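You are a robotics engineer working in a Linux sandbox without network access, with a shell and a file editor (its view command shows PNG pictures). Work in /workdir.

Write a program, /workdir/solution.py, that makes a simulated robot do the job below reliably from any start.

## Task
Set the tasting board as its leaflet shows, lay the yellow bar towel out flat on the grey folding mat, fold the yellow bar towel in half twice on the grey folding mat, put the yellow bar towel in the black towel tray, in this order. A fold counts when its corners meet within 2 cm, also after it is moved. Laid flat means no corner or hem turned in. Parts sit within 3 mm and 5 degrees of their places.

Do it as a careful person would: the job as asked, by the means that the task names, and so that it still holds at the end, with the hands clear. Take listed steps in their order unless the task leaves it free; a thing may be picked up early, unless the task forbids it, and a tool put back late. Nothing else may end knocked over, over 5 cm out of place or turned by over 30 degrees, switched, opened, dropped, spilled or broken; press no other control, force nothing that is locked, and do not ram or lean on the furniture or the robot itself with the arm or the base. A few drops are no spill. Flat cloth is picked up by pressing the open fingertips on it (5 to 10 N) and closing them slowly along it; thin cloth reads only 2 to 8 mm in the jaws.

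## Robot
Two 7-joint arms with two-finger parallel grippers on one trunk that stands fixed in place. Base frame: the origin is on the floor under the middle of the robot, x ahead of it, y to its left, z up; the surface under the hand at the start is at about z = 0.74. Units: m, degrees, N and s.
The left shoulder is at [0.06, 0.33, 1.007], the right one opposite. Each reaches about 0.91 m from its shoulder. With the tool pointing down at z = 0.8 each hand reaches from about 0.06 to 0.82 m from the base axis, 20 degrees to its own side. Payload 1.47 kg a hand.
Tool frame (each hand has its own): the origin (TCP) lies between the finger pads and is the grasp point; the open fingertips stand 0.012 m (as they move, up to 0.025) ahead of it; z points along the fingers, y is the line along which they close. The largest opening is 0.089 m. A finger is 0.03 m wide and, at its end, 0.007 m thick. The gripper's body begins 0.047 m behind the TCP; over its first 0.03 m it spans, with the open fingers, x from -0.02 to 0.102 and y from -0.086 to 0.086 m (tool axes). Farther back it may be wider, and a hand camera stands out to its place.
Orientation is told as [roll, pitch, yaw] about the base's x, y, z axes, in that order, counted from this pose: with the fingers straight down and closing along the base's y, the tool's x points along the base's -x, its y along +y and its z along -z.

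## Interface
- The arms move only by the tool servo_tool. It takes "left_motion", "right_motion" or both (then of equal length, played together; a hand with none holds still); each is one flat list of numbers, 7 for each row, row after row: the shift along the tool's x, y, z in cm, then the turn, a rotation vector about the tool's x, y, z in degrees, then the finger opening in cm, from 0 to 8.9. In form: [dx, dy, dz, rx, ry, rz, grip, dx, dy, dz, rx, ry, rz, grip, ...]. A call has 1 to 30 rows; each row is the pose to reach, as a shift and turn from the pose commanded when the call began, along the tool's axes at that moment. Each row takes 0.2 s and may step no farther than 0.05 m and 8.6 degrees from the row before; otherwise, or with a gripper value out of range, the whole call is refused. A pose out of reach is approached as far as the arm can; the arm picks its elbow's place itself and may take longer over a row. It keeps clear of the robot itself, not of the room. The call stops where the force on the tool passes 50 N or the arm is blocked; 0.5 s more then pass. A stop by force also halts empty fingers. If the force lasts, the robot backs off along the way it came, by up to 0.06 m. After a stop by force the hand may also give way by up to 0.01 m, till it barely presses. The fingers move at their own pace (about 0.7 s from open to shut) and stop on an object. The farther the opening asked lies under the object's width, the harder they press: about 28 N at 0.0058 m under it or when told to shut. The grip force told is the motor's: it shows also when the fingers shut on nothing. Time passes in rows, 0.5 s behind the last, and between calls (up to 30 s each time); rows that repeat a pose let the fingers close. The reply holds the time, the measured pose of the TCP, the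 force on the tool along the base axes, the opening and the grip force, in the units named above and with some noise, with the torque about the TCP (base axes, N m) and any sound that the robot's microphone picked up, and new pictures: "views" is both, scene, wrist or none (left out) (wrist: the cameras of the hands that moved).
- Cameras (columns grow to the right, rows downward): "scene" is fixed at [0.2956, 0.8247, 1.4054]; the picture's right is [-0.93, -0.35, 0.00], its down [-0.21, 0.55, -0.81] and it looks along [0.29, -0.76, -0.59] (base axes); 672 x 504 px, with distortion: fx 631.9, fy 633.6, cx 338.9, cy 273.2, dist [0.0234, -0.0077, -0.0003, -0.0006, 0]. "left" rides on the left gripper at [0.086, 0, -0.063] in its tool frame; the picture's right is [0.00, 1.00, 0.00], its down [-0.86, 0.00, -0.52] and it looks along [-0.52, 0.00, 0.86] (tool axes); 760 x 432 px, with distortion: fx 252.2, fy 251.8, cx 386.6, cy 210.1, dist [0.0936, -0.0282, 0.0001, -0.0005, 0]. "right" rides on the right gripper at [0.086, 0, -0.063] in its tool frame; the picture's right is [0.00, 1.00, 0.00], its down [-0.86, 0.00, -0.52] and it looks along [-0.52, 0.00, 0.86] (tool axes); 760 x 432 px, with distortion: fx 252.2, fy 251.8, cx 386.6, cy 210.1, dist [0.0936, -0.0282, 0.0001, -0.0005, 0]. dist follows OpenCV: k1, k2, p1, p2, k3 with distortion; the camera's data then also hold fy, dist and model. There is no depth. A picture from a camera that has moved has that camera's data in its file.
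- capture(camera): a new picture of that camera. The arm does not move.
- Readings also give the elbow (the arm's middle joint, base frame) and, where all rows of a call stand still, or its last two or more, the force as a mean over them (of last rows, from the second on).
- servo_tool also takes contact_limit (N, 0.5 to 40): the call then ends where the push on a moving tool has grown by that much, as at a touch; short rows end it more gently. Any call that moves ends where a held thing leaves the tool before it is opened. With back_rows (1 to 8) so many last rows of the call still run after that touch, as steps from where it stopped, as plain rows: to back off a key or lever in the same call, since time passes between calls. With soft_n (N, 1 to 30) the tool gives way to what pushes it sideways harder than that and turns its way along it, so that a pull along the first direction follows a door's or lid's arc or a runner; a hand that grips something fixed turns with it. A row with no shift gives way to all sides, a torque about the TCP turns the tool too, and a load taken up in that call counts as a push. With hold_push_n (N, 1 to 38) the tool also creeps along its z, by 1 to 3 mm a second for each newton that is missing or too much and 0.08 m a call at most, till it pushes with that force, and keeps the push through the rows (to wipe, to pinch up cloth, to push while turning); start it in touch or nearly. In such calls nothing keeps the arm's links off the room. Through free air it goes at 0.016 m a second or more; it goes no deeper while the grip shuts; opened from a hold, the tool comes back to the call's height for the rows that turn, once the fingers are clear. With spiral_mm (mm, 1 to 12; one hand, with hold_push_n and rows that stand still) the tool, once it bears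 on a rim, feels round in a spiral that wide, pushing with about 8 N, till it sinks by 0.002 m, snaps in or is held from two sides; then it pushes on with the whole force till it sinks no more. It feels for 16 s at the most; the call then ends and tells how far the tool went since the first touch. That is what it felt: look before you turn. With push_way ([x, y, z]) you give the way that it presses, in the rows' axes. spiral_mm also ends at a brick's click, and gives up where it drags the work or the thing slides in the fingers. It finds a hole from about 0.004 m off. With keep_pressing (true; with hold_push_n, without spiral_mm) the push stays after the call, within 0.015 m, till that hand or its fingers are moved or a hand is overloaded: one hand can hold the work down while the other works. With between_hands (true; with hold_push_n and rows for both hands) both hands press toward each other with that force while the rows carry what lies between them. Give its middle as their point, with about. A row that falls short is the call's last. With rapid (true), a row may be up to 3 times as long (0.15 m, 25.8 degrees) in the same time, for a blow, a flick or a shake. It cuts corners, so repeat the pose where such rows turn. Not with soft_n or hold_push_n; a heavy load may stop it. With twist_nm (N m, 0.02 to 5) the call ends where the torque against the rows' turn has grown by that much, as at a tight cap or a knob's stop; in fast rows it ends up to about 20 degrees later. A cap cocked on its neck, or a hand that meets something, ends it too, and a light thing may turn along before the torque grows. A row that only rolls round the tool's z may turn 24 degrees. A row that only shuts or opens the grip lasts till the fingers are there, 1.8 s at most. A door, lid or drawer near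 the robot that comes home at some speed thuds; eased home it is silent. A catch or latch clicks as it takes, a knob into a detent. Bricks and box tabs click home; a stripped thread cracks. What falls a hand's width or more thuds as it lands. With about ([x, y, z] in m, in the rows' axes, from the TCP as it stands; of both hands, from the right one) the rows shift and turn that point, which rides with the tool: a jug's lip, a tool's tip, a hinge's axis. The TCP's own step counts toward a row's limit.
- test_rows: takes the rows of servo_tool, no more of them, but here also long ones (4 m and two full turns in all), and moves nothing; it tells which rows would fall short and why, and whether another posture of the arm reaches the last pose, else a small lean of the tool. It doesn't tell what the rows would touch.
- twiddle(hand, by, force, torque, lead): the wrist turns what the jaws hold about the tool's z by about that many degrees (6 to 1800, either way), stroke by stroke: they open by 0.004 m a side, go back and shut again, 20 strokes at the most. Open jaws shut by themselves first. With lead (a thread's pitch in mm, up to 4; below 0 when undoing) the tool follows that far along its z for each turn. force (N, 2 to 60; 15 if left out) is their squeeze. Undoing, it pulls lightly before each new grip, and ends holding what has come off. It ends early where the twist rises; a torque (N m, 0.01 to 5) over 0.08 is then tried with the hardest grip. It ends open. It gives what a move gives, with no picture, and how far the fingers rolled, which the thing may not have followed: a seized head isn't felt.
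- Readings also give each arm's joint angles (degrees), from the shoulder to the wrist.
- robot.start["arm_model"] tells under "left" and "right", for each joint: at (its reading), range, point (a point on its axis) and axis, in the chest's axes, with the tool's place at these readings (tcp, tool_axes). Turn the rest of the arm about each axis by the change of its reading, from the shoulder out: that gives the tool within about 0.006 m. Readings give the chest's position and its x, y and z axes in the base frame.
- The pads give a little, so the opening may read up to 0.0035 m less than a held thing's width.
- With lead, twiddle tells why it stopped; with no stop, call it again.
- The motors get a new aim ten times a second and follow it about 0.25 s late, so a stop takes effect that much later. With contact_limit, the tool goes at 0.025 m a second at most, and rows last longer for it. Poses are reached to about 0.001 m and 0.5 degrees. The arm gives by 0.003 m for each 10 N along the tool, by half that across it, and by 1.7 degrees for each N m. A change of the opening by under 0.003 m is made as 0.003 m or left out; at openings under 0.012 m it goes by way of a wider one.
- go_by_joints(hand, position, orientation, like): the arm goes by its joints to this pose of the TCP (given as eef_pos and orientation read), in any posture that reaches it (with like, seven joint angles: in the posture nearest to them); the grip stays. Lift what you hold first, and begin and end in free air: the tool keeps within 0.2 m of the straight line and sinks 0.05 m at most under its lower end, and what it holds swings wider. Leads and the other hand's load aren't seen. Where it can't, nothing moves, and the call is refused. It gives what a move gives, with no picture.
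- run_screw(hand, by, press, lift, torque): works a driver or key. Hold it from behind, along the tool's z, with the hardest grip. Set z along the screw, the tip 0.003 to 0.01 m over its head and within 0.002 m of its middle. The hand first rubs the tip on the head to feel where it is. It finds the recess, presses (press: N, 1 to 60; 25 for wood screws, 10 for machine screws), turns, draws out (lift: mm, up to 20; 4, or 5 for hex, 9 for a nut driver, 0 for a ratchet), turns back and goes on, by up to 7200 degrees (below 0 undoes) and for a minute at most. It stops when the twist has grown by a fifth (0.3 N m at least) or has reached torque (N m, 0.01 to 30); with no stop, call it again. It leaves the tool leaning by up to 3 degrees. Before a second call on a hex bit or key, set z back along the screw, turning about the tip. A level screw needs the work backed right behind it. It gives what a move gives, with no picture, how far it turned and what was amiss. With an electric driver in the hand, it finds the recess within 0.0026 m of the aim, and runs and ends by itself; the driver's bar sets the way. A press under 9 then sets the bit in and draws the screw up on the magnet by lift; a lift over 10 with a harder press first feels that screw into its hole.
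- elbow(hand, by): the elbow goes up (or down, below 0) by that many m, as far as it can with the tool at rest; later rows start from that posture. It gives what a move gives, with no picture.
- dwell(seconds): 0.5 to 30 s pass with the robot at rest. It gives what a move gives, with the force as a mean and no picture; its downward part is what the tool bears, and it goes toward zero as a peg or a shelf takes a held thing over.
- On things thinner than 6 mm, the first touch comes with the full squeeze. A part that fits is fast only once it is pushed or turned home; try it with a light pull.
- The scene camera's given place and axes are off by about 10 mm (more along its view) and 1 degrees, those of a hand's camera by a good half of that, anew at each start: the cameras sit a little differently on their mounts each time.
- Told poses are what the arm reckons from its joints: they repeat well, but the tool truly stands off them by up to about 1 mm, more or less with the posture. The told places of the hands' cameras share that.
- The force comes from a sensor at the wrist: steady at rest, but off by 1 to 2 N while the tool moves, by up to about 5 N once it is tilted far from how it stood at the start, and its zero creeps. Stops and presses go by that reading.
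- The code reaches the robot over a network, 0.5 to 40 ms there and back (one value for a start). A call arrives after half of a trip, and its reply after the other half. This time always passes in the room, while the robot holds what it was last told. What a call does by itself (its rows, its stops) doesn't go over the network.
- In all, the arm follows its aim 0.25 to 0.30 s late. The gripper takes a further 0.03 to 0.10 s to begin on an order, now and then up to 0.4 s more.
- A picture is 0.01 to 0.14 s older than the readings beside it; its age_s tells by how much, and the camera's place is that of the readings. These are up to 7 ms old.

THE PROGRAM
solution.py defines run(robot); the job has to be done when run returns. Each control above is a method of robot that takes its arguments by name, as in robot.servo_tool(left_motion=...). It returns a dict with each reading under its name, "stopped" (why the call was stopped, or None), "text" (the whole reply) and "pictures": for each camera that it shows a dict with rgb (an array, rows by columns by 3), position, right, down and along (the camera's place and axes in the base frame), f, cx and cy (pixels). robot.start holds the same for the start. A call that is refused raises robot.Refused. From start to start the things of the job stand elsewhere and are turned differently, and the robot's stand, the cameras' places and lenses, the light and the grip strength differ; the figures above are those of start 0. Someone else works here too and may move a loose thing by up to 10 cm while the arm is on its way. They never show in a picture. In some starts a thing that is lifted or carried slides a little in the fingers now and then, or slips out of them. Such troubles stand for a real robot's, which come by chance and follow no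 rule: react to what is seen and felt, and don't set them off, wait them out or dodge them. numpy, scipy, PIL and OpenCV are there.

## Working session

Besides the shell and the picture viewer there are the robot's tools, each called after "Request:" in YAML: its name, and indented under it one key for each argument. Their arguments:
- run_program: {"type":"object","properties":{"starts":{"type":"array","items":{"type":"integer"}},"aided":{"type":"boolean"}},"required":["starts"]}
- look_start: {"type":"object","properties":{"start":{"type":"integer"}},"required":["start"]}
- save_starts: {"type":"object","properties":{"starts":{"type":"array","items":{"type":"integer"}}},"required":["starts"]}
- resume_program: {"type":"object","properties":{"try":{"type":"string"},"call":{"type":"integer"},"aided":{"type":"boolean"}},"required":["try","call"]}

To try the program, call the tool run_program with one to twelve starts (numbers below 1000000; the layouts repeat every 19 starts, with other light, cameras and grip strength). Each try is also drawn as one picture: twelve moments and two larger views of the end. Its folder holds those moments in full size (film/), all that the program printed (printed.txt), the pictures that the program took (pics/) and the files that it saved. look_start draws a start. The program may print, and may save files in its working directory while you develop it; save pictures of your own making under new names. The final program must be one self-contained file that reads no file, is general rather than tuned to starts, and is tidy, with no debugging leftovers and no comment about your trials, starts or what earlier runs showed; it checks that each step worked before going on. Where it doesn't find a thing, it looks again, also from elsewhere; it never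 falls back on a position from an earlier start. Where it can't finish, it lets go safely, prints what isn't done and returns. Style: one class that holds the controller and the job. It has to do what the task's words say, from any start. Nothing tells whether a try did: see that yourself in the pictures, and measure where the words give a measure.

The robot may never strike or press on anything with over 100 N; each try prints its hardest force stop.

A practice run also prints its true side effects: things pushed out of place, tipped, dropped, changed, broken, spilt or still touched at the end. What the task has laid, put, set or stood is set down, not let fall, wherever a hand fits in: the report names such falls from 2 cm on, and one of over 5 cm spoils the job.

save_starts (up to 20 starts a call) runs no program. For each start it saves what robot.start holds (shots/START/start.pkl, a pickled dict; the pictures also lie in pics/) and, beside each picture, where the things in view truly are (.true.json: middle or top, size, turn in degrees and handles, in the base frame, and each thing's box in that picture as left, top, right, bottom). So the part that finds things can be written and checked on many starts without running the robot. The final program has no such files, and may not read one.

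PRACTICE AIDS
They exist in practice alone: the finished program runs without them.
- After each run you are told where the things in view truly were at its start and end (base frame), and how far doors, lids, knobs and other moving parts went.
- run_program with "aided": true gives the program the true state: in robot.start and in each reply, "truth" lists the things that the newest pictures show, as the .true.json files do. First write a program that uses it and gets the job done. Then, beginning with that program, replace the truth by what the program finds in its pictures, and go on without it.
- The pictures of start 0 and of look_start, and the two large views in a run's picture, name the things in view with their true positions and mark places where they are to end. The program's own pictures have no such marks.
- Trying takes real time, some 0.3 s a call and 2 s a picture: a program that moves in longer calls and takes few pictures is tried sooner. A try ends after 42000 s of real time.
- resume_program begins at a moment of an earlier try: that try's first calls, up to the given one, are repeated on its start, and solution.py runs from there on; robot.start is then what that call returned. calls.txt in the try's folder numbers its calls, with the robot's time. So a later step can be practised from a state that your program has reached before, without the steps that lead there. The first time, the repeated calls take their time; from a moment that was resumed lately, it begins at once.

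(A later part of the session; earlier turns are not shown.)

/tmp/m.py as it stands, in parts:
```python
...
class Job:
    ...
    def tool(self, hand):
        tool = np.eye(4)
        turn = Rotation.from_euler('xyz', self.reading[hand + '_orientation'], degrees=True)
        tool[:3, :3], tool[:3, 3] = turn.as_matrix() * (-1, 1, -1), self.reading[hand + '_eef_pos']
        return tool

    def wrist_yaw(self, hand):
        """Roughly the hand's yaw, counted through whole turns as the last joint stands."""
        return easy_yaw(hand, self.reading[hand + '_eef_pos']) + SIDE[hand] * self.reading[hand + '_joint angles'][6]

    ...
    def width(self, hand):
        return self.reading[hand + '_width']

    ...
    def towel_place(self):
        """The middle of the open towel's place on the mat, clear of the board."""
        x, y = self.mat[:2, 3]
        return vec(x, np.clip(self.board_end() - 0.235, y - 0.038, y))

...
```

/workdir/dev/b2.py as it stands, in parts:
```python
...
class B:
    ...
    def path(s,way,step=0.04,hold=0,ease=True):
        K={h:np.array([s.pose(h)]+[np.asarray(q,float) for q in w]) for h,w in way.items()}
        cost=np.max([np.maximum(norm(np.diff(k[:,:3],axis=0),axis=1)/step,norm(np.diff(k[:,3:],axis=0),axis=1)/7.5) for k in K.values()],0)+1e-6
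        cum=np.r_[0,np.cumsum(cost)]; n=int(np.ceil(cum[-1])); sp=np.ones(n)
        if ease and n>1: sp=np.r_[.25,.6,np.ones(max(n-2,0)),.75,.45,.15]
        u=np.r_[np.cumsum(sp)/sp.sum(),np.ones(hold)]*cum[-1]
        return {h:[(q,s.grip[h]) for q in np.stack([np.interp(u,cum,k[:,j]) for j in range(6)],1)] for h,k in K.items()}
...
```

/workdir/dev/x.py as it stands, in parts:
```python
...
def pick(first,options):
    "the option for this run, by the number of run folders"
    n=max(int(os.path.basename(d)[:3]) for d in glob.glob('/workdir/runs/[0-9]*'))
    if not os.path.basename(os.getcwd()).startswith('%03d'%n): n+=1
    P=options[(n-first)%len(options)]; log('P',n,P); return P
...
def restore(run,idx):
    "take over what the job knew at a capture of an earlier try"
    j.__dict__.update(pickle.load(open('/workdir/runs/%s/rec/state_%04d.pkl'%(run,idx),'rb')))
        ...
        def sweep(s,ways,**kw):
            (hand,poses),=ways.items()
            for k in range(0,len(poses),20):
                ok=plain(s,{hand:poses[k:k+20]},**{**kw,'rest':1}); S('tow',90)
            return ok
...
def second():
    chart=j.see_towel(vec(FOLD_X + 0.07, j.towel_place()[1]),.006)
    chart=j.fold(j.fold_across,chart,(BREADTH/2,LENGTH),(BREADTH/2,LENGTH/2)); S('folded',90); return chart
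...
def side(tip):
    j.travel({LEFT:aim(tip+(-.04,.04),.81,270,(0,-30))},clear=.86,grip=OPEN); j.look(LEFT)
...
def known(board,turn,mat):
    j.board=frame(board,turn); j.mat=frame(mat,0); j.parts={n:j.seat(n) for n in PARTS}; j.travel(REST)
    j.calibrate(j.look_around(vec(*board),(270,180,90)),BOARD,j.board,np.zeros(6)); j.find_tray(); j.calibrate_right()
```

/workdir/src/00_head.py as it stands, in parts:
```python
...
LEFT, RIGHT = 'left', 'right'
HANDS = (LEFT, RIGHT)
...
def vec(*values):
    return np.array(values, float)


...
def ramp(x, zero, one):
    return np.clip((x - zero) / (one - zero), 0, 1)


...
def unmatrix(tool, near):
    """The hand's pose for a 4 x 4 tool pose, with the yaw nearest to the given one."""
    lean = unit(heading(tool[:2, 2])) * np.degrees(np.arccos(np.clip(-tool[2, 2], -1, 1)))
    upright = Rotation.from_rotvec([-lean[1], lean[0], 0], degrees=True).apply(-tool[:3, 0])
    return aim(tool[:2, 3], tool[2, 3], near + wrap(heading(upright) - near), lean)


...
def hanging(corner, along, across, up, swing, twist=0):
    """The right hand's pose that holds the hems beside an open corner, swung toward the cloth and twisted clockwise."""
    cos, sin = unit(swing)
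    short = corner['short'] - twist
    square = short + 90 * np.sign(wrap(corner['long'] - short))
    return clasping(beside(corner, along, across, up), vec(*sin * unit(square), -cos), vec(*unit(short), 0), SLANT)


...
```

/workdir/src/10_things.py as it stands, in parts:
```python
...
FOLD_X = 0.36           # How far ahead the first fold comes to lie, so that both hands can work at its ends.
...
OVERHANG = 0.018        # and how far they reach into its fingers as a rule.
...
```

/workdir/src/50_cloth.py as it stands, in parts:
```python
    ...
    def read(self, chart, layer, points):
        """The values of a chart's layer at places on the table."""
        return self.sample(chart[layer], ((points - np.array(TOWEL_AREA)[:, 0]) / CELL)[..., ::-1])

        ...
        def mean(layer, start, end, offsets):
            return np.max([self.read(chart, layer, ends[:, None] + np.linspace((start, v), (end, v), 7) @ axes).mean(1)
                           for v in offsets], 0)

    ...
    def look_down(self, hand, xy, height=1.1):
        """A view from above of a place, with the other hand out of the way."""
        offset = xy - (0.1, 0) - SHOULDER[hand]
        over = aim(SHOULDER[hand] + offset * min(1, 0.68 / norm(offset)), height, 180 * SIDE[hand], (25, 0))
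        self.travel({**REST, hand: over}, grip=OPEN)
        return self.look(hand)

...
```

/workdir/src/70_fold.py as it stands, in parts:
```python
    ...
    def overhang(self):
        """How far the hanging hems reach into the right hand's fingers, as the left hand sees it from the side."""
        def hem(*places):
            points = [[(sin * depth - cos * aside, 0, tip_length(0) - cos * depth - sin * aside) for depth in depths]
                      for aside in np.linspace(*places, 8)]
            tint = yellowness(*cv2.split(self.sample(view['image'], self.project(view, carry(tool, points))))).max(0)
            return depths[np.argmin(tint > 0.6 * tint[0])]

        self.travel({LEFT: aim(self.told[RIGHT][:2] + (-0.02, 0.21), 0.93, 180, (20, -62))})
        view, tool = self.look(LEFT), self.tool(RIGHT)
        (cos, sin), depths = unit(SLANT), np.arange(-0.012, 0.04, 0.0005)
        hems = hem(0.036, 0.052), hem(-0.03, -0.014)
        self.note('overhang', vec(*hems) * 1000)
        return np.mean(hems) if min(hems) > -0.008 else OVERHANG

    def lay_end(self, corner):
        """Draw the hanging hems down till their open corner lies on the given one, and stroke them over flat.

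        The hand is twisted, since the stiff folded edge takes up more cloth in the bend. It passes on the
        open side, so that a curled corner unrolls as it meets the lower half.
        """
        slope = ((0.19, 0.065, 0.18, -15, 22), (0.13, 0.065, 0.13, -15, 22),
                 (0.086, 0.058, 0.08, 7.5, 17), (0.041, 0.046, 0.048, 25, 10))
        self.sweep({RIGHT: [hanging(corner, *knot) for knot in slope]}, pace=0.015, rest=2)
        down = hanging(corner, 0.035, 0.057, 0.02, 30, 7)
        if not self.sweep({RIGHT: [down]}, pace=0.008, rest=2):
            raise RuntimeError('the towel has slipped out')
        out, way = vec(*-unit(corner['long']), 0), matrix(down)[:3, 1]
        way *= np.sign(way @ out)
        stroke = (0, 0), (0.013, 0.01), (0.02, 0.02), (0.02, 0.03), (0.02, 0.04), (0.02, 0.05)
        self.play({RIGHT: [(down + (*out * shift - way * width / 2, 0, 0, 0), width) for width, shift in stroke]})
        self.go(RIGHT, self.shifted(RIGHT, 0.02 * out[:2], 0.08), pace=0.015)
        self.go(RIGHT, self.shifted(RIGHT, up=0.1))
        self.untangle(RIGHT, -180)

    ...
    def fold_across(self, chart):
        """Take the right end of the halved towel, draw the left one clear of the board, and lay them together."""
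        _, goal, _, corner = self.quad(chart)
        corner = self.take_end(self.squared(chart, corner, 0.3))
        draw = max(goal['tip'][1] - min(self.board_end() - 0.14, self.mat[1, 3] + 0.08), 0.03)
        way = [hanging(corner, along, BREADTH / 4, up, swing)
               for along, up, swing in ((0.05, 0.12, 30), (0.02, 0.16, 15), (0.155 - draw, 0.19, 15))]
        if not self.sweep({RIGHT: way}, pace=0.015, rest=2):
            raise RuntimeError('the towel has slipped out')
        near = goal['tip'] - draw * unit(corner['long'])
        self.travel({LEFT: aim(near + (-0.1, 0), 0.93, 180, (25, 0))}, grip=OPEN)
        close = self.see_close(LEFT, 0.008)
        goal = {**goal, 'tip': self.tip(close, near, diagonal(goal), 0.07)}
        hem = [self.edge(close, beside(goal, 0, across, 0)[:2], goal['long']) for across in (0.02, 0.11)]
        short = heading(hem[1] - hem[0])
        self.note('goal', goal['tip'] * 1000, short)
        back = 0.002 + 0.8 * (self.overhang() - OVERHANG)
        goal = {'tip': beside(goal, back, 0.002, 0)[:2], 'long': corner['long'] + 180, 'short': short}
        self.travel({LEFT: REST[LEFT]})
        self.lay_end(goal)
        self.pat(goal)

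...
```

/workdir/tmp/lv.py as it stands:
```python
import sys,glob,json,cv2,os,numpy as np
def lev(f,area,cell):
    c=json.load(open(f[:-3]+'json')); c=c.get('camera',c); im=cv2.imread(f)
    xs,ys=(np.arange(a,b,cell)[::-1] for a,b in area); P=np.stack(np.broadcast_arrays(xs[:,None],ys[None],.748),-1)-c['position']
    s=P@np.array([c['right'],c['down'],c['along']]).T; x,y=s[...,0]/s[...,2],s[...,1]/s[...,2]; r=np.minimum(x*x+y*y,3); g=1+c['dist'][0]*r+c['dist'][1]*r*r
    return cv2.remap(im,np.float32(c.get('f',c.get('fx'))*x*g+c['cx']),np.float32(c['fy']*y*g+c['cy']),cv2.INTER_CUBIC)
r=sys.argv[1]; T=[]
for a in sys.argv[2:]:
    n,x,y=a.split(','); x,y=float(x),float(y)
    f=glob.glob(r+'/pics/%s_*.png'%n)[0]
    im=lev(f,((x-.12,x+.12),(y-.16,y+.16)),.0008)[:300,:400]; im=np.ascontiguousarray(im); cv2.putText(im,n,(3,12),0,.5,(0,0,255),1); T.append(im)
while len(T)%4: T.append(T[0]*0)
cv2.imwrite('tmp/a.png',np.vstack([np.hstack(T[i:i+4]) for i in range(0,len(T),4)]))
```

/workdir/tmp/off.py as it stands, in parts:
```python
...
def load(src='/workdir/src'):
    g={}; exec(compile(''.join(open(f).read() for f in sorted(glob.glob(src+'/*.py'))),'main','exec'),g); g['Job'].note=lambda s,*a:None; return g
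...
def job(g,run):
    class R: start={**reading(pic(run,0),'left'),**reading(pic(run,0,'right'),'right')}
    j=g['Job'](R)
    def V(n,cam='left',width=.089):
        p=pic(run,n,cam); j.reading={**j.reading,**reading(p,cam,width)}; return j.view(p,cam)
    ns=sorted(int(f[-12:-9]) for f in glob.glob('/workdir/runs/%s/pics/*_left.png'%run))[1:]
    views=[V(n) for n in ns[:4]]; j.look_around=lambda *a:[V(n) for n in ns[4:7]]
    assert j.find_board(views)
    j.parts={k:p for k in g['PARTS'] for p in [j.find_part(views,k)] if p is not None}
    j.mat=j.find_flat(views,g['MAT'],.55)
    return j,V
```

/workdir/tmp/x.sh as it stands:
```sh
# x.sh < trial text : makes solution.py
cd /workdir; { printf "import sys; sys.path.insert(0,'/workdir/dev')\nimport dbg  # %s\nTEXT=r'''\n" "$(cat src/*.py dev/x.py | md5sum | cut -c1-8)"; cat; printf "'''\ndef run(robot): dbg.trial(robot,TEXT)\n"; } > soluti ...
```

```bash
cd /workdir && sed -n '118,400p' src/60_towel.py; ls runs/198_start589/pics | grep png | sed 's/_left.png/L/;s/_right.png/R/' | tail -40 | tr '\n' ' '; cat tmp/off.py
```

```text
    def pair_plan(self, pair):
        """How to lift the towel by two corners, and what that is worth.

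        The plan names the hem between them, the hand that goes first, how far it draws the other corner
        into reach, the hand that still falls short if any, and each hand's first and last yaw.
        """
        line = pair[LEFT]['tip'] - pair[RIGHT]['tip']
        swing = wrap(90 - heading(line))
        arms = [np.linspace(SHOULDER[hand], pair[hand]['tip'], 20) for hand in HANDS]
        worth = pair[LEFT]['score'] * pair[RIGHT]['score'] * (1 - abs(swing) / 900) * (abs(swing) < 125)
        worth *= ramp(norm(arms[0][:, None] - arms[1], axis=2).min(), 0.08, 0.14)
        for hem, length, gain in (('long', LENGTH, 3), ('short', BREADTH, 1.2)):
            if all(corner['score'] > 0.4 and abs(wrap(corner[hem] - heading(-SIDE[hand] * line))) < 20
                   for hand, corner in pair.items()):
                worth *= gain if abs(norm(line) - length) < 0.06 else 0.5
        if norm(line) > LENGTH + 0.03 or all(self.was_laid(corner, 0.07) for corner in pair.values()):
            worth *= 0.5
        hem = 'long' if norm(line) > 0.3 else 'short'
        first, second = sorted(HANDS, key=lambda hand: pair[hand]['tip'][0])
        draws = np.outer(np.arange(0, 0.09 if norm(line) > 0.25 else 0.01, 0.01), SIDE[first] * unit(heading(line)))
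        far = norm(pair[second]['tip'] + draws - SHOULDER[second], axis=1)
        draw = draws[np.maximum(far, REACH - 0.004).argmin()]
        short = first if norm(pair[first]['tip'] - SHOULDER[first]) > REACH else second if far.min() > REACH else None
        yaws = {}
        for hand, corner in pair.items():
            easy = easy_yaw(hand, corner['tip'])
            bend = 90 * np.sign(wrap(corner[hem] - diagonal(corner)))
            turn = swing + wrap(-135 * SIDE[hand] - diagonal(corner) - bend - swing)
            last = min(vec(225, 45)[:1 + (hem == 'long')] * SIDE[hand], key=lambda last: abs(last - turn - easy))
            yaws[hand] = last - turn, last
            worth *= (abs(last - turn - easy) < 160) * (0.93 if bend * SIDE[hand] > 0 else 1)
        return {'worth': worth * (0.8 if short else 1), 'pair': pair, 'hem': hem, 'order': (first, second),
                'draw': draw, 'short': short, 'yaws': yaws}

    def take_corner(self, hand, corner, yaw, slack=0.03):
        """Pinch a corner, after a close look that finds it within some slack of its place."""
        inward = diagonal(corner)
        for depth in (0.036, 0.042):
            self.hover({hand: (corner['tip'] + 0.012 * unit(inward), yaw)}, depth + 0.01, clear=0.93 * (depth < 0.04))
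            chart = self.see_close(hand)
            tips = [self.tip(chart, corner['tip'], inward, slack + 0.02)]
            if corner['on top']:
                tips = [seen['tip'] for seen in (*self.corners(chart), corner)
                        if abs(wrap(seen['long'] - corner['long'])) < 30]
            tips = [tip for tip in tips if norm(tip - corner['tip']) < slack]
            self.note('corner', hand, corner['tip'], tips)
            if not tips:
                break
            if self.pinch(hand, tips[0], inward, yaw, depth, 5) > 0.0016:
                return
            self.release({hand: inward + 180})
        raise RuntimeError('a corner of the towel is missed')

    def take_pair(self, plan):
        """Pinch a corner with each hand. The first one makes way for the second, or draws it into reach."""
        pair, (first, second) = plan['pair'], plan['order']
        line = pair[first]['tip'] - pair[second]['tip']
        away = unit(heading(line))
        self.clear_way(first)
        self.take_corner(first, pair[first], plan['yaws'][first][0])
        taken = self.shifted(first)
        if norm(line) < 0.25:
            self.go(first, aim(taken[:2] + 0.02 * away, 0.78, taken[3], -30 * away))
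        else:
            self.go(first, self.shifted(first, plan['draw'], 0.015), pace=0.015)
        try:
            self.take_corner(second, {**pair[second], 'tip': pair[second]['tip'] + plan['draw']},
                             plan['yaws'][second][0], 0.03 + 0.7 * norm(plan['draw']))
        except RuntimeError:
            self.travel({second: REST[second]})
            self.go(first, taken, pace=0.015)
            self.release({first: diagonal(pair[first]) + 180})
            raise

    def tauten(self, hang, gap):
        """Draw the hands apart till the hem between them pulls. Returns the gap at which it is just slack."""
        def pull():
            return (self.reading['right_force'][1] - self.reading['left_force'][1]) / 2

        slack = pull()
        while gap < LENGTH + 0.03 and all(map(self.holds, HANDS)) and pull() - slack < 0.7:
            gap += 0.006
            self.move({hand: [hang(hand, gap)] for hand in HANDS}, rest=2)
        self.note('taut', gap, pull() - slack)
        return gap - 0.002 - 0.002 * np.clip(pull() - slack, 0, 4)

    def spread(self, yaws, hem):
        """Lift the towel by what the hands hold till it hangs free, and draw it down flat toward the robot."""
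        def station(hand, gap, share):
            """A hand's pose on the slope, from 1 at its top to 0 at its end."""
            x, y = self.towel_place()
            if hem == 'long':
                drop, lean, end = 0.255, 28, (x - 0.11, y)
            else:
                drop, lean, end = 0.38, 60, (max(0.28, x - 0.15), min(y + 0.05, -0.13))
            back, up, lean = (np.interp(share, (0, 0.1, 0.8, 0.95, 1), values) for values in (
                (0, 0.03, drop - 0.025, drop + 0.06, drop + 0.06),
                (0.008, 0.025, drop - 0.035, drop + 0.01, drop + 0.03),
                (0, 0, 0.9 * lean, lean, lean)))
            inward = 12 * (hem == 'short') * min(1, 5 * up)
            return aim(vec(*end) + (back, SIDE[hand] * gap / 2), 0.766 + up, yaws[hand], (lean, -SIDE[hand] * inward))

        def lift(hand, share, rise):
            start, end = self.told[hand], station(hand, gap, 1)
            pose = start + (end - start) * (share, share, rise, share, rise, share)
            if len(yaws) == 2:
                line = self.told[LEFT][:2] - self.told[RIGHT][:2]
                way = heading(line) + share * wrap(90 - heading(line))
                turned = unit(way) * (norm(line) + share * (gap - norm(line)))
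                pose[:2] += SIDE[hand] / 2 * (turned - (1 - share) * line - share * vec(0, gap))
            return pose

        gap = 0.2 if hem == 'short' else min(norm(self.told[LEFT][:2] - self.told[RIGHT][:2]), 0.35)
        course = (0, 0.2), (0.15, 0.65), (0.4, 0.85), (0.7, 0.95), (1, 1)
        if not self.sweep({hand: [lift(hand, *knot) for knot in course] for hand in yaws}, pace=0.03, rest=4):
            return
        if all(map(self.holds, HANDS)):
            gap = self.tauten(lambda hand, gap: station(hand, gap, 1), gap)
            hem = 'long' if gap > 0.32 else 'short'
        slopes = {hand: [station(hand, gap, share) for share in (1, 0.95, 0.8, 0.1, 0)] for hand in yaws}
        if self.sweep(slopes, pace=0.03):
            self.release({hand: 135 * SIDE[hand] for hand in yaws if self.holds(hand)})

    def inside(self, chart, hand):
        """The places well inside the outline that a hand can work at: those with room around them, if there are any."""
        depth = ndimage.distance_transform_edt(chart['cloth']) * CELL
        places = [place for place in self.places(depth > min(0.035, 0.7 * depth.max()))[::10]
                  if norm(place - SHOULDER[hand]) < REACH and abs(clearance(self.tray, TRAY_HALF, place)) > 0.045]
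        return [place for place in places if self.has_room(hand, place)] or places

    def shove(self, chart, hand, tip, way, distance):
        """Slide the towel as it lies along a heading, with the fingers just ahead of a corner."""
        shift = distance * unit(way)
        xy = min(self.inside(chart, hand), key=lambda place: norm(place - tip - 0.06 * unit(way)), default=None)
        if xy is None:
            return self.fetch(chart)
        self.slide(hand, xy, shift, 6)
        self.laid_corners = [corner + shift for corner in self.laid_corners]

    def fetch(self, chart):
        """Pick the towel up anywhere with one hand, and draw it out on the mat."""
        hand = LEFT if chart['middle'][1] > 0 else RIGHT
        places = self.inside(chart, hand)
        if not len(places):
            raise RuntimeError('the towel is out of reach')
        spot = {hand: (places[self.dice.integers(len(places))], 225 * SIDE[hand])}
        self.clear_way(hand)
        self.hover(spot, 0.05)
        self.gather(spot, 0.05, 6)
        self.spread({hand: 225 * SIDE[hand]}, 'short')

    def stroke(self, corner, under):
        """Smooth a curled corner outward with shut fingers. One that curls under is first rolled inward."""
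        def fingers(depth, up):
            return tipped(vec(*corner['tip'] + depth * unit(inward), TABLE + up), yaw, -lean * unit(inward))

        inward = diagonal(corner)
        hand = LEFT if corner['tip'][1] > self.mat[1, 3] else RIGHT
        lean = 15 * ramp(norm(corner['tip'] - SHOULDER[hand]), 0.24, 0.2)
        yaw = easy_yaw(hand, corner['tip']) + wrap(inward + 90 - easy_yaw(hand, corner['tip']), 180)
        self.travel({**REST, hand: fingers(0.004 if under else 0.045, 0.06)}, grip=0)
        if under:
            self.go(hand, fingers(0.004, 0.02), pace=0.02)
            self.feel(hand, fingers(0.025, -0.008), 2)
            up = self.told[hand][2] - fingers(0, 0)[2]
            way = [fingers(0.035, up), fingers(0.012 - corner['blunt'], up)]
            self.play(self.steps({hand: way}, pace=0.005), hold_push_n=3)
        else:
            self.go(hand, fingers(0.045, 0.006), pace=0.02)
            self.go(hand, fingers(0.002, 0.006), pace=0.006)
            self.feel(hand, fingers(0.002, -0.01), 5)
        self.go(hand, self.shifted(hand, up=0.06), pace=0.02)

    def unfurl(self, chart, corner):
        """Slide the near hem over the table's edge and back, which opens a corner of it that is folded under."""
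        xy = vec(corner['tip'][0] + 0.7 * corner['blunt'] + 0.07, chart['middle'][1])
        brink = vec(self.mat[0, 3] - MAT_TO_EDGE + 0.045, self.towel_place()[1])
        self.slide(RIGHT, xy, brink - xy, 4)
        self.slide(RIGHT, brink + (0.08, 0), vec(1.4 * corner['blunt'] + 0.08, 0), 4)

    def lies_open(self, chart, slack):
        """Whether the whole towel lies along the mat and on it."""
        beyond = max(clearance(self.mat, MAT_HALF, corner['tip']) for corner in self.quad(chart))
        return abs(self.misfit(chart, BREADTH, LENGTH)).max() < slack and beyond < 0.012

    def open_further(self, chart, chance):
        """Take one step toward the open towel; chance is how much the choice of corners is left to the dice."""
        corners = self.likely_corners(chart)
        self.note('corners', [(c['tip'], round(float(c['score']), 2)) for c in corners[:6]])
        pairs = [dict(zip(HANDS, two)) for two in itertools.permutations(corners, 2)]
        plans = [self.pair_plan(pair) for pair in pairs
                 if all(self.has_room(hand, corner['tip'], 0.07) for hand, corner in pair.items())]
        plan = max(plans, key=lambda plan: plan['worth'] * (1 - chance * self.dice.random()), default={'worth': 0})
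        if plan['worth'] < 0.05:
            self.note('fetch')
            return self.fetch(chart)
        self.note('pair', {k: v for k, v in plan.items() if k != 'pair'}, [c['tip'] for c in plan['pair'].values()])
        for hand, corner in plan['pair'].items():
            tip, back = corner['tip'], SHOULDER[hand] - corner['tip']
            if hand == plan['short']:
                return self.shove(chart, hand, tip, heading(back), norm(back) - REACH + 0.015)
            if clearance(self.tray, TRAY_HALF, tip) < 0.028:
                return self.shove(chart, hand, tip, heading(tip - self.tray[:2, 3]), 0.03)
        self.take_pair(plan)
        self.spread({hand: plan['yaws'][hand][1] for hand in HANDS}, plan['hem'])
        self.laid_corners = [self.told[hand][:2] for hand in HANDS if plan['pair'][hand]['score'] > 0.6]

    def lay_out(self):
        """Lay the towel out flat on the mat and return its chart.

        A pinched corner stays curled, which hardly shows from above if it stands up,
        so those on the right are always stroked.
        """
        strokes, slid = 0, False
        for turn in itertools.count():
            chart = self.see_towel(self.towel_place() + (0.12, 0.03))
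            if self.board_end() < self.mat[1, 3] + 0.17:
                self.make_room()
            corners = self.quad(chart)
            curled = {i: corner for i, corner in enumerate(corners)
                      if corner['blunt'] > (0.0035, 0.006, 0.012)[strokes] or i > 1 and not strokes}
            flap = max(corners[0], corners[3], key=lambda corner: corner['blunt'])
            stuck = not slid and flap['blunt'] > (np.inf, 0.014, 0.0065)[strokes]
            self.note('flat?', 'blunt', vec(*[c['blunt'] for c in self.quad(chart)]) * 1000, 'misfit', self.misfit(chart, BREADTH, LENGTH) * 1000)
            if self.lies_open(chart, 0.018) and not (curled or stuck):
                return chart
            if turn == 14:
                raise RuntimeError('the towel does not lie flat')
            try:
                if self.lies_open(chart, 0.045) and stuck:
                    slid = True
                    self.unfurl(chart, flap)
                elif self.lies_open(chart, 0.045) and curled and strokes < 2:
                    strokes += 1
                    for i, corner in curled.items():
                        self.stroke(corner, (i == 0) == (strokes == 1))
                else:
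                    strokes, slid = 0, False
                    self.open_further(chart, 0.8 * ramp(turn, 3, 8))
            except RuntimeError as error:
                self.note('mishap', error)
                self.let_go()
185L 187L 190L 192L 194R 197R 200R 202R 204R 207R 216R 219R 222L 230R 251R 256L 263R 282R 285R 305R 307R 314R 316R 319L 320R 332R 334L 353L 355L 374R 378L 380L 396L 399L 408L 412L 414L 417L 419L 421L "views from the pictures of an unaided run"
import glob,json,cv2,numpy as np
from scipy.spatial.transform import Rotation
np.set_printoptions(precision=3,suppress=True,linewidth=200)
def load(src='/workdir/src'):
    g={}; exec(compile(''.join(open(f).read() for f in sorted(glob.glob(src+'/*.py'))),'main','exec'),g); g['Job'].note=lambda s,*a:None; return g
def pic(run,n,cam='left'):
    p=json.load(open('/workdir/runs/%s/pics/%03d_%s.json'%(run,n,cam))); p['rgb']=cv2.imread('/workdir/runs/%s/pics/%03d_%s.png'%(run,n,cam))[:,:,::-1].copy()
    for k in ('position','right','down','along'): p[k]=np.array(p[k])
    return p
def reading(p,cam,width=.089):
    s,c=.5174,.8557; x=-s*p['along']-c*p['down']; z=c*p['along']-s*p['down']; R=np.c_[x,p['right'],z]
    return {cam+'_eef_pos':p['position']-.086*x+.063*z,cam+'_orientation':Rotation.from_matrix(R*(-1,1,-1)).as_euler('xyz',degrees=True),cam+'_width':width,cam+'_joint angles':[0]*7}
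def job(g,run):
    class R: start={**reading(pic(run,0),'left'),**reading(pic(run,0,'right'),'right')}
    j=g['Job'](R)
    def V(n,cam='left',width=.089):
        p=pic(run,n,cam); j.reading={**j.reading,**reading(p,cam,width)}; return j.view(p,cam)
    ns=sorted(int(f[-12:-9]) for f in glob.glob('/workdir/runs/%s/pics/*_left.png'%run))[1:]
    views=[V(n) for n in ns[:4]]; j.look_around=lambda *a:[V(n) for n in ns[4:7]]
    assert j.find_board(views)
    j.parts={k:p for k in g['PARTS'] for p in [j.find_part(views,k)] if p is not None}
    j.mat=j.find_flat(views,g['MAT'],.55)
    return j,V
```

```bash
cd /workdir && python - <<'E'
import cv2,numpy as np,glob,os
T=[]
for r in ['198_start589','198_start572','198_start576','198_start593','188_start570','198_start579']:
    F=sorted(glob.glob('runs/'+r+'/pics/*.png')); N=[(int(os.path.basename(f)[:3]),'right' in f) for f in F]
    k=[i for i in range(3,len(N)-1) if N[i+1][0]==N[i][0]+1 and N[i+1][1] and not N[i][1]][-1]
    im=cv2.resize(cv2.imread(F[k+5])[60:310,290:560],None,fx=2,fy=2,interpolation=cv2.INTER_CUBIC); cv2.putText(im,r[-3:]+os.path.basename(F[k+5])[:3],(3,14),0,.5,(0,0,255),1); T.append(im)
cv2.imwrite('tmp/a.png',np.vstack([np.hstack(T[:3]),np.hstack(T[3:])]))
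E
grep -n capture runs/198_start589/calls.txt | tail -19 | cut -d: -f2 | tr '\n' ';'
```

```text
272 471.3 s capture;274 473.4 s capture;276 478.4 s capture;277 478.5 s capture;288 512.3 s capture;290 518.9 s capture;307 573.8 s capture;309 577.9 s capture;327 627.9 s capture;330 633.0 s capture;332 637.5 s capture;347 676.0 s capture;350 679.7 s capture;359 698.9 s capture;362 702.0 s capture;364 706.3 s capture;367 711.6 s capture;369 714.5 s capture;371 718.5 s capture;
```

View /workdir/tmp/a.png

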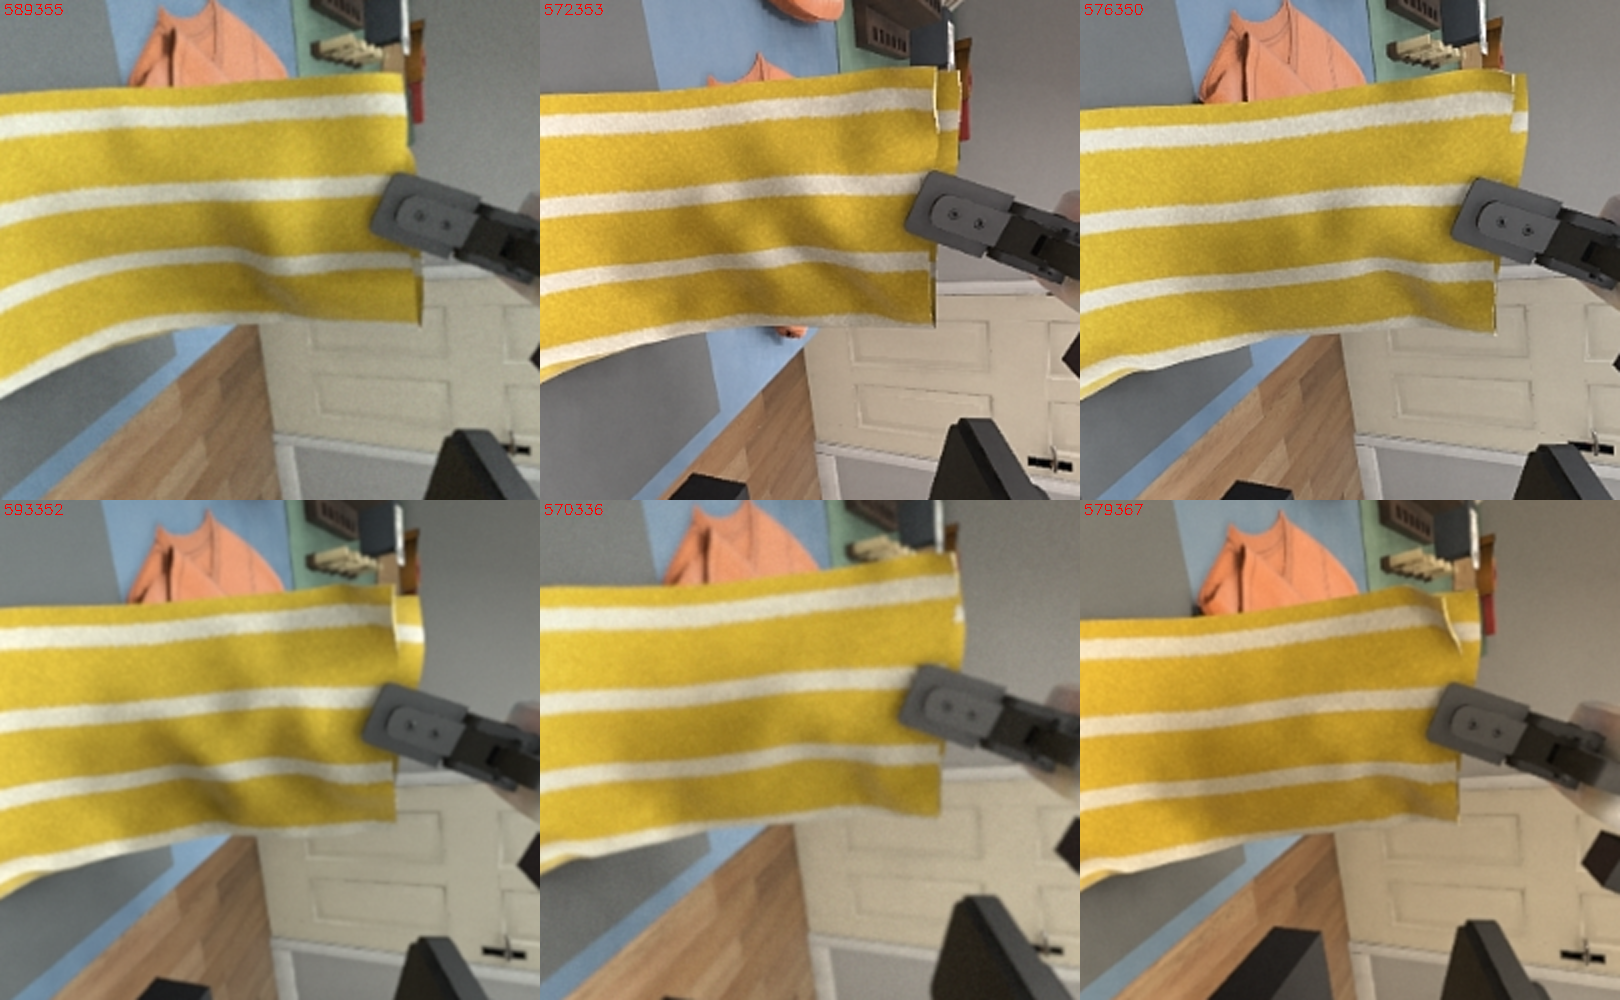

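```bash
cd /workdir && cp -r src src_bak_198 && python - <<'E'
p='src/70_fold.py'; s=open(p).read()
def rep(a,b):
    global s
    assert s.count(a)==1,a; s=s.replace(a,b)
rep('''        """How far the hanging hems reach into the right hand's fingers, as the left hand sees it from the side."""
''','''        """How far the hanging hems reach into the right hand's fingers, as the left hand sees it from the side.

        Also returns their sag: from 0 if the open side stands well above the folded one, to 1 if it hangs below it.
        """
''')
rep('''        return np.mean(hems) if min(hems) > -0.008 else OVERHANG
''','''        return (np.mean(hems), ramp(hems[1] - hems[0], 0.008, -0.002)) if min(hems) > -0.008 else (OVERHANG, 0)
''')
rep("def lay_end(self, corner):","def lay_end(self, corner, sag):")
rep('''        The hand is twisted, since the stiff folded edge takes up more cloth in the bend. It passes on the
        open side, so that a curled corner unrolls as it meets the lower half.
''','''        The hand is twisted, since the stiff folded edge takes up more cloth in the bend; less so if the open
        side sags. It passes on that side, so that a curled corner unrolls as it meets the lower half.
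''')
rep('''                 (0.086, 0.058, 0.08, 7.5, 17), (0.041, 0.046, 0.048, 25, 10))
        self.sweep({RIGHT: [hanging(corner, *knot) for knot in slope]}, pace=0.015, rest=2)
        down = hanging(corner, 0.035, 0.057, 0.02, 30, 7)
''','''                 (0.086, 0.058, 0.08, 7.5, 17), (0.041, 0.046, 0.048, 25, 10), (0.035, 0.057, 0.02, 30, 7))
        *descent, down = (hanging(corner, *knot) for knot in slope + sag * SAG)
        self.sweep({RIGHT: descent}, pace=0.015, rest=2)
''')
rep('''        back = 0.002 + 0.8 * (self.overhang() - OVERHANG)
''','''        overhang, sag = self.overhang()
        back = 0.002 + 0.8 * (overhang - OVERHANG)
''')
rep("self.lay_end(goal)","self.lay_end(goal, sag)")
open(p,'w').write(s)
E
sh tmp/x.sh <<'E'
SAG=vec(-.009,0,0,0,-15)
known((.52,.165),-94,(.47,-.25))
chart=second(); j.look_down(LEFT,vec(FOLD_X + 0.07, j.towel_place()[1]+.03),.93)
E
```

```text
(no output)
```

Request:
resume_program:
  try: "198_start589"
  call: 287
  aided: true

```text
start 589: the program ran to its end; ended at 678 s after 63 calls; force stops 0; side effects: none; picture: runs/199_start589/film.png
truly, at the start (base frame, m): tasting board middle [0.52, 0.165, 0.752], turned -94.0 degrees; orange tasting cup middle [0.397, 0.114, 0.766], turned 87.0 degrees; orange name sign middle [0.336, 0.132, 0.78], turned -95.0 degrees; green tasting cup middle [0.402, 0.278, 0.766], turned 32.0 degrees; green name sign middle [0.297, 0.345, 0.78], turned 101.0 degrees; purple tasting cup middle [0.405, 0.195, 0.766], turned 90.0 degrees; purple name sign middle [0.54, 0.342, 0.78], turned 102.0 degrees; cocoa shaker middle [0.329, 0.018, 0.769], turned 163.0 degrees; yellow bar towel middle [0.714, -0.174, 0.745], its own corners [[0.669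, 0.013, 0.741], [0.736, -0.127, 0.743], [0.731, -0.258, 0.744], [0.666, -0.054, 0.742]], 44% lying open; grey folding mat top [0.47, -0.25, 0.74], turned 90.0 degrees; black towel tray inside top [0.72, 0.205, 0.744], turned 90.0 degrees; black towel tray middle [0.72, 0.205, 0.752], turned -90.0 degrees
truly, at the end (base frame, m): tasting board middle [0.52, 0.165, 0.752], turned -94.0 degrees; orange tasting cup middle [0.509, 0.254, 0.778], turned 43.0 degrees; orange name sign middle [0.563, 0.25, 0.789], turned -94.0 degrees; green tasting cup middle [0.503, 0.188, 0.778], turned -22.0 degrees; green name sign middle [0.558, 0.184, 0.789], turned 86.0 degrees; purple tasting cup middle [0.498, 0.122, 0.778], turned 16.0 degrees; purple name sign middle [0.553, 0.118, 0.789], turned 86.0 degrees; cocoa shaker middle [0.539, 0.057, 0.781], turned 119.0 degrees; yellow bar towel middle [0.429, -0.232, 0.746], its own corners [[0.479, -0.127, 0.741], [0.487, -0.128, 0.741], [0.488, -0.137, 0.747], [0.499, -0.146, 0.753]], 28% lying open; grey folding mat top [0.47, -0.25, 0.74], turned 90.0 degrees; black towel tray inside top [0.72, 0.205, 0.744], turned 90.0 degrees; orange t-shirt middle [0.46, -0.655, 0.749], its own corners (two of the hem, then the upper outer ends) [[0.488, -0.639, 0.748], [0.566, -0.561, 0.755], [0.54, -0.879, 0.741], [0.561, -0.588, 0.748]], the middle of its top edge [0.584, -0.624, 0.742], 46% lying open
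```

```bash
cd /workdir && cp tmp/final_v4.py solution.py; cat runs/199*/log.txt | cut -c1-130 | tail -18; ls runs/199*/pics | grep png | tail -3
```

```text
#10 look left [[483,-35,741],[489,-38,741],[487,-446,746],[485,-448,746]] top 758 open 0.53 d 6 2 413 408 411 410
#12 look right [[483,-35,741],[489,-38,741],[487,-446,746],[485,-448,746]] top 758 open 0.53 d 6 2 413 408 411 410
#14 look right [[483,-35,741],[489,-38,741],[487,-446,746],[485,-448,746]] top 758 open 0.53 d 6 2 413 408 411 410
#16 look right [[483,-35,741],[489,-38,741],[487,-446,746],[485,-448,746]] top 758 open 0.53 d 6 2 413 408 411 410
#18 look right [[483,-35,741],[489,-38,741],[487,-446,746],[485,-448,746]] top 758 open 0.53 d 6 2 413 408 411 410
  t550 calibrate 0.966 [ -4.021   0.385 -11.391  -1.406   2.032  -5.684]
#20 look right [[483,-35,741],[489,-38,741],[487,-446,746],[485,-448,746]] top 758 open 0.53 d 6 2 413 408 411 410
#23 look left [[483,-35,741],[489,-38,741],[487,-446,746],[485,-448,746]] top 758 open 0.53 d 6 2 413 408 411 410
  t570 lifter -0.12 2.0
  t599 clasp 2.8
#40 look left [[481,-127,741],[486,-130,741],[476,-439,938],[457,-458,912]] top 950 open 0.38 d 5 37 373 366 369 371
  t619 goal [ 487.764 -132.269] -176.105
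#42 look left [[481,-127,741],[486,-130,741],[476,-439,938],[457,-458,912]] top 950 open 0.38 d 5 37 373 366 369 371
  t622 overhang [19. 16.]
#60 look right [[479,-127,741],[487,-128,741],[488,-137,747],[499,-146,753]] top 775 open 0.28 d 8 15 30 10 14 24
  t672 FOLD [  8.717 -13.195   3.203 -16.756  14.46 ]
#61 S folded [ 488 -134  746] al [  8   7  -3 -11] lat [  9   1   0 -11] z [ 1  1  7 13] max 30 w 88.8 88.8 F [0.8 0.2 0. ] tray [
#63 look left [[479,-127,741],[487,-128,741],[488,-137,747],[499,-146,753]] top 775 open 0.28 d 8 15 30 10 14 24
397_right.png
398_scene.png
400_left.png
```

```bash
cd /workdir && python tmp/lv.py runs/199_start589 397,.42,-.25 400,.42,-.25 && python - <<'E'
import cv2,numpy as np,glob,pickle
a=cv2.imread('/workdir/tmp/a.png')
def P(i): return list(pickle.load(open(glob.glob('runs/199*/rec/%04d_cap*'%i)[0],'rb'))[2]['pictures'].values())[0]['rgb'][:,:,::-1]
a[:,800:1200]=cv2.resize(P(42)[60:285,260:560],(400,300)); a[:,1200:]=cv2.resize(P(61)[130:280,470:670],(400,300),interpolation=cv2.INTER_CUBIC); cv2.imwrite('tmp/a.png',a)
E
grep -h -B1 " overhang" runs/183*/log.txt | grep look | cut -c1-90 | head -6
```

```text
#163 look left [[480,-443,952],[482,-419,943],[485,-145,751],[488,-142,741]] top 954 open 
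#171 look left [[480,-395,954],[484,-365,947],[487,-110,754],[486,-110,743]] top 955 open 
#157 look left [[477,-411,944],[486,-383,941],[485,-107,752],[487,-109,741]] top 949 open 
#146 look left [[474,-400,950],[482,-364,946],[486,-97,754],[483,-94,741]] top 955 open 0.
#154 look left [[480,-396,945],[484,-371,944],[485,-94,748],[488,-93,749]] top 949 open 0.
#161 look left [[485,-356,951],[486,-339,948],[483,-76,753],[484,-75,741]] top 951 open 0.
```

View /workdir/tmp/a.png

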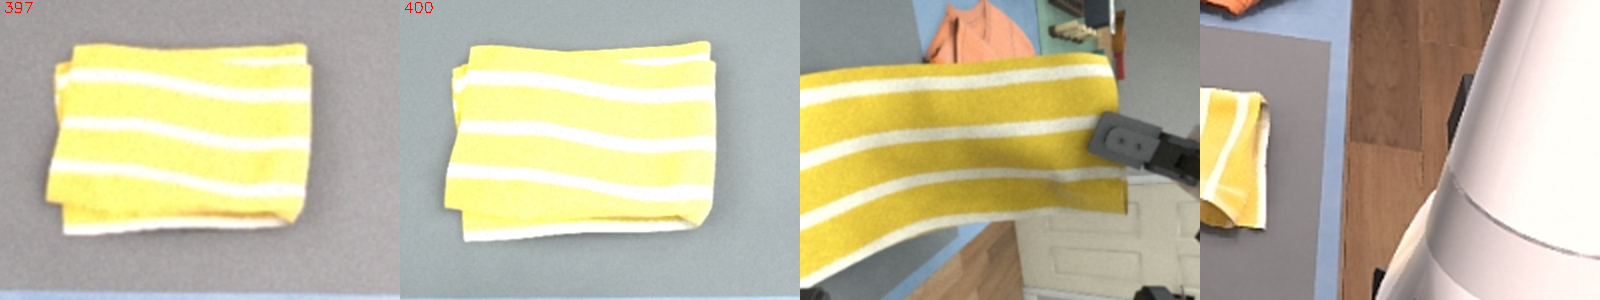

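```bash
cd /workdir && sh tmp/x.sh <<'E'
SAG=vec(*pick(200,[(-.012,0,0,0,0),(-.012,0,0,0,10)]))
restore('199_start589',20); j.told={h:unmatrix(j.tool(h),j.wrist_yaw(h)) for h in HANDS}; j.grip={h:j.width(h) for h in HANDS}
chart=second(); j.look_down(LEFT,vec(FOLD_X + 0.07, j.towel_place()[1]+.03),.93)
E
```

```text
(no output)
```

Request:
resume_program:
  try: "198_start589"
  call: 287
  aided: true

```text
start 589: the program ran to its end; ended at 635 s after 44 calls; force stops 0; side effects: none; picture: runs/200_start589/film.png
truly, at the start (base frame, m): tasting board middle [0.52, 0.165, 0.752], turned -94.0 degrees; orange tasting cup middle [0.397, 0.114, 0.766], turned 87.0 degrees; orange name sign middle [0.336, 0.132, 0.78], turned -95.0 degrees; green tasting cup middle [0.402, 0.278, 0.766], turned 32.0 degrees; green name sign middle [0.297, 0.345, 0.78], turned 101.0 degrees; purple tasting cup middle [0.405, 0.195, 0.766], turned 90.0 degrees; purple name sign middle [0.54, 0.342, 0.78], turned 102.0 degrees; cocoa shaker middle [0.329, 0.018, 0.769], turned 163.0 degrees; yellow bar towel middle [0.714, -0.174, 0.745], its own corners [[0.669, 0.013, 0.741], [0.736, -0.127, 0.743], [0.731, -0.258, 0.744], [0.666, -0.054, 0.742]], 44% lying open; grey folding mat top [0.47, -0.25, 0.74], turned 90.0 degrees; black towel tray inside top [0.72, 0.205, 0.744], turned 90.0 degrees; black towel tray middle [0.72, 0.205, 0.752], turned -90.0 degrees
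truly, at the end (base frame, m): tasting board middle [0.52, 0.165, 0.752], turned -94.0 degrees; orange tasting cup middle [0.509, 0.254, 0.778], turned 43.0 degrees; orange name sign middle [0.563, 0.25, 0.789], turned -94.0 degrees; green tasting cup middle [0.503, 0.188, 0.778], turned -22.0 degrees; green name sign middle [0.558, 0.184, 0.789], turned 86.0 degrees; purple tasting cup middle [0.498, 0.122, 0.778], turned 16.0 degrees; purple name sign middle [0.553, 0.118, 0.789], turned 86.0 degrees; cocoa shaker middle [0.539, 0.057, 0.781], turned 119.0 degrees; yellow bar towel middle [0.427, -0.235, 0.745], its own corners [[0.48, -0.129, 0.741], [0.487, -0.13, 0.741], [0.484, -0.139, 0.746], [0.492, -0.148, 0.754]], 27% lying open; grey folding mat top [0.47, -0.25, 0.74], turned 90.0 degrees; black towel tray inside top [0.72, 0.205, 0.744], turned 90.0 degrees; orange t-shirt middle [0.46, -0.655, 0.749], its own corners (two of the hem, then the upper outer ends) [[0.488, -0.639, 0.748], [0.566, -0.561, 0.755], [0.54, -0.879, 0.741], [0.561, -0.588, 0.748]], the middle of its top edge [0.584, -0.624, 0.742], 46% lying open
```

Request:
resume_program:
  try: "198_start589"
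  call: 287
  aided: true

```text
start 589: the program ran to its end; ended at 631 s after 44 calls; force stops 0; side effects: none; picture: runs/201_start589/film.png
truly, at the start (base frame, m): tasting board middle [0.52, 0.165, 0.752], turned -94.0 degrees; orange tasting cup middle [0.397, 0.114, 0.766], turned 87.0 degrees; orange name sign middle [0.336, 0.132, 0.78], turned -95.0 degrees; green tasting cup middle [0.402, 0.278, 0.766], turned 32.0 degrees; green name sign middle [0.297, 0.345, 0.78], turned 101.0 degrees; purple tasting cup middle [0.405, 0.195, 0.766], turned 90.0 degrees; purple name sign middle [0.54, 0.342, 0.78], turned 102.0 degrees; cocoa shaker middle [0.329, 0.018, 0.769], turned 163.0 degrees; yellow bar towel middle [0.714, -0.174, 0.745], its own corners [[0.669, 0.013, 0.741], [0.736, -0.127, 0.743], [0.731, -0.258, 0.744], [0.666, -0.054, 0.742]], 44% lying open; grey folding mat top [0.47, -0.25, 0.74], turned 90.0 degrees; black towel tray inside top [0.72, 0.205, 0.744], turned 90.0 degrees; black towel tray middle [0.72, 0.205, 0.752], turned -90.0 degrees
truly, at the end (base frame, m): tasting board middle [0.52, 0.165, 0.752], turned -94.0 degrees; orange tasting cup middle [0.509, 0.254, 0.778], turned 43.0 degrees; orange name sign middle [0.563, 0.25, 0.789], turned -94.0 degrees; green tasting cup middle [0.503, 0.188, 0.778], turned -22.0 degrees; green name sign middle [0.558, 0.184, 0.789], turned 86.0 degrees; purple tasting cup middle [0.498, 0.122, 0.778], turned 16.0 degrees; purple name sign middle [0.553, 0.118, 0.789], turned 86.0 degrees; cocoa shaker middle [0.539, 0.057, 0.781], turned 119.0 degrees; yellow bar towel middle [0.428, -0.236, 0.745], its own corners [[0.48, -0.128, 0.741], [0.488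, -0.131, 0.741], [0.483, -0.138, 0.746], [0.491, -0.148, 0.753]], 27% lying open; grey folding mat top [0.47, -0.25, 0.74], turned 90.0 degrees; black towel tray inside top [0.72, 0.205, 0.744], turned 90.0 degrees; orange t-shirt middle [0.46, -0.655, 0.749], its own corners (two of the hem, then the upper outer ends) [[0.488, -0.639, 0.748], [0.566, -0.561, 0.755], [0.54, -0.879, 0.741], [0.561, -0.588, 0.748]], the middle of its top edge [0.584, -0.624, 0.742], 46% lying open
```

```bash
cd /workdir && cp tmp/final_v4.py solution.py; for r in 200 201; do cat runs/$r*/log.txt | cut -c1-110 | grep -B1 -A4 "^P\| overhang" | tail -6; d=$(ls -d runs/$r*); python tmp/lv.py $d $(ls $d/pics | grep png | grep -v scene | tail -2 | sed 's/_.*/,.42,-.25/'); cp tmp/a.png tmp/m$r.png; done; python -c "
import cv2,numpy as np
cv2.imwrite('tmp/a.png',np.hstack([cv2.imread('tmp/m%d.png'%r)[:,:800] for r in (200,201)]))"
```

```text
#23 look left [[480,-129,741],[486,-132,741],[477,-435,940],[453,-459,912]] top 949 open 0.38 d 6 43 372 362 3
  t580 overhang [19. 16.]
#41 look right [[480,-129,741],[487,-130,741],[484,-139,746],[492,-148,754]] top 772 open 0.27 d 7 14 25 10 11
  t630 FOLD [-4.8   -4.588  3.696 -6.544 10.435]
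#42 S folded [ 486 -136  745] al [  8   7  -3 -11] lat [ 6 -1  2 -6] z [ 1  1  6 14] max 25 w 88.8 88.8 F [ 0.
#44 look left [[480,-129,741],[487,-130,741],[484,-139,746],[492,-148,754]] top 772 open 0.27 d 7 14 25 10 11 
#23 look left [[480,-129,741],[486,-133,741],[479,-427,945],[453,-458,916]] top 950 open 0.38 d 7 49 373 357 3
  t576 overhang [19.  18.5]
#41 look right [[480,-128,741],[488,-131,741],[483,-138,746],[491,-148,753]] top 774 open 0.27 d 8 14 25 9 11 
  t626 FOLD [-3.832 -5.295  2.454 -4.66   9.765]
#42 S folded [ 486 -136  745] al [  8   5  -2 -12] lat [ 6 -2  3 -5] z [ 1  1  6 13] max 25 w 88.8 88.8 F [ 0.
#44 look left [[480,-128,741],[488,-131,741],[483,-138,746],[491,-148,753]] top 774 open 0.27 d 8 14 25 9 11 2
```

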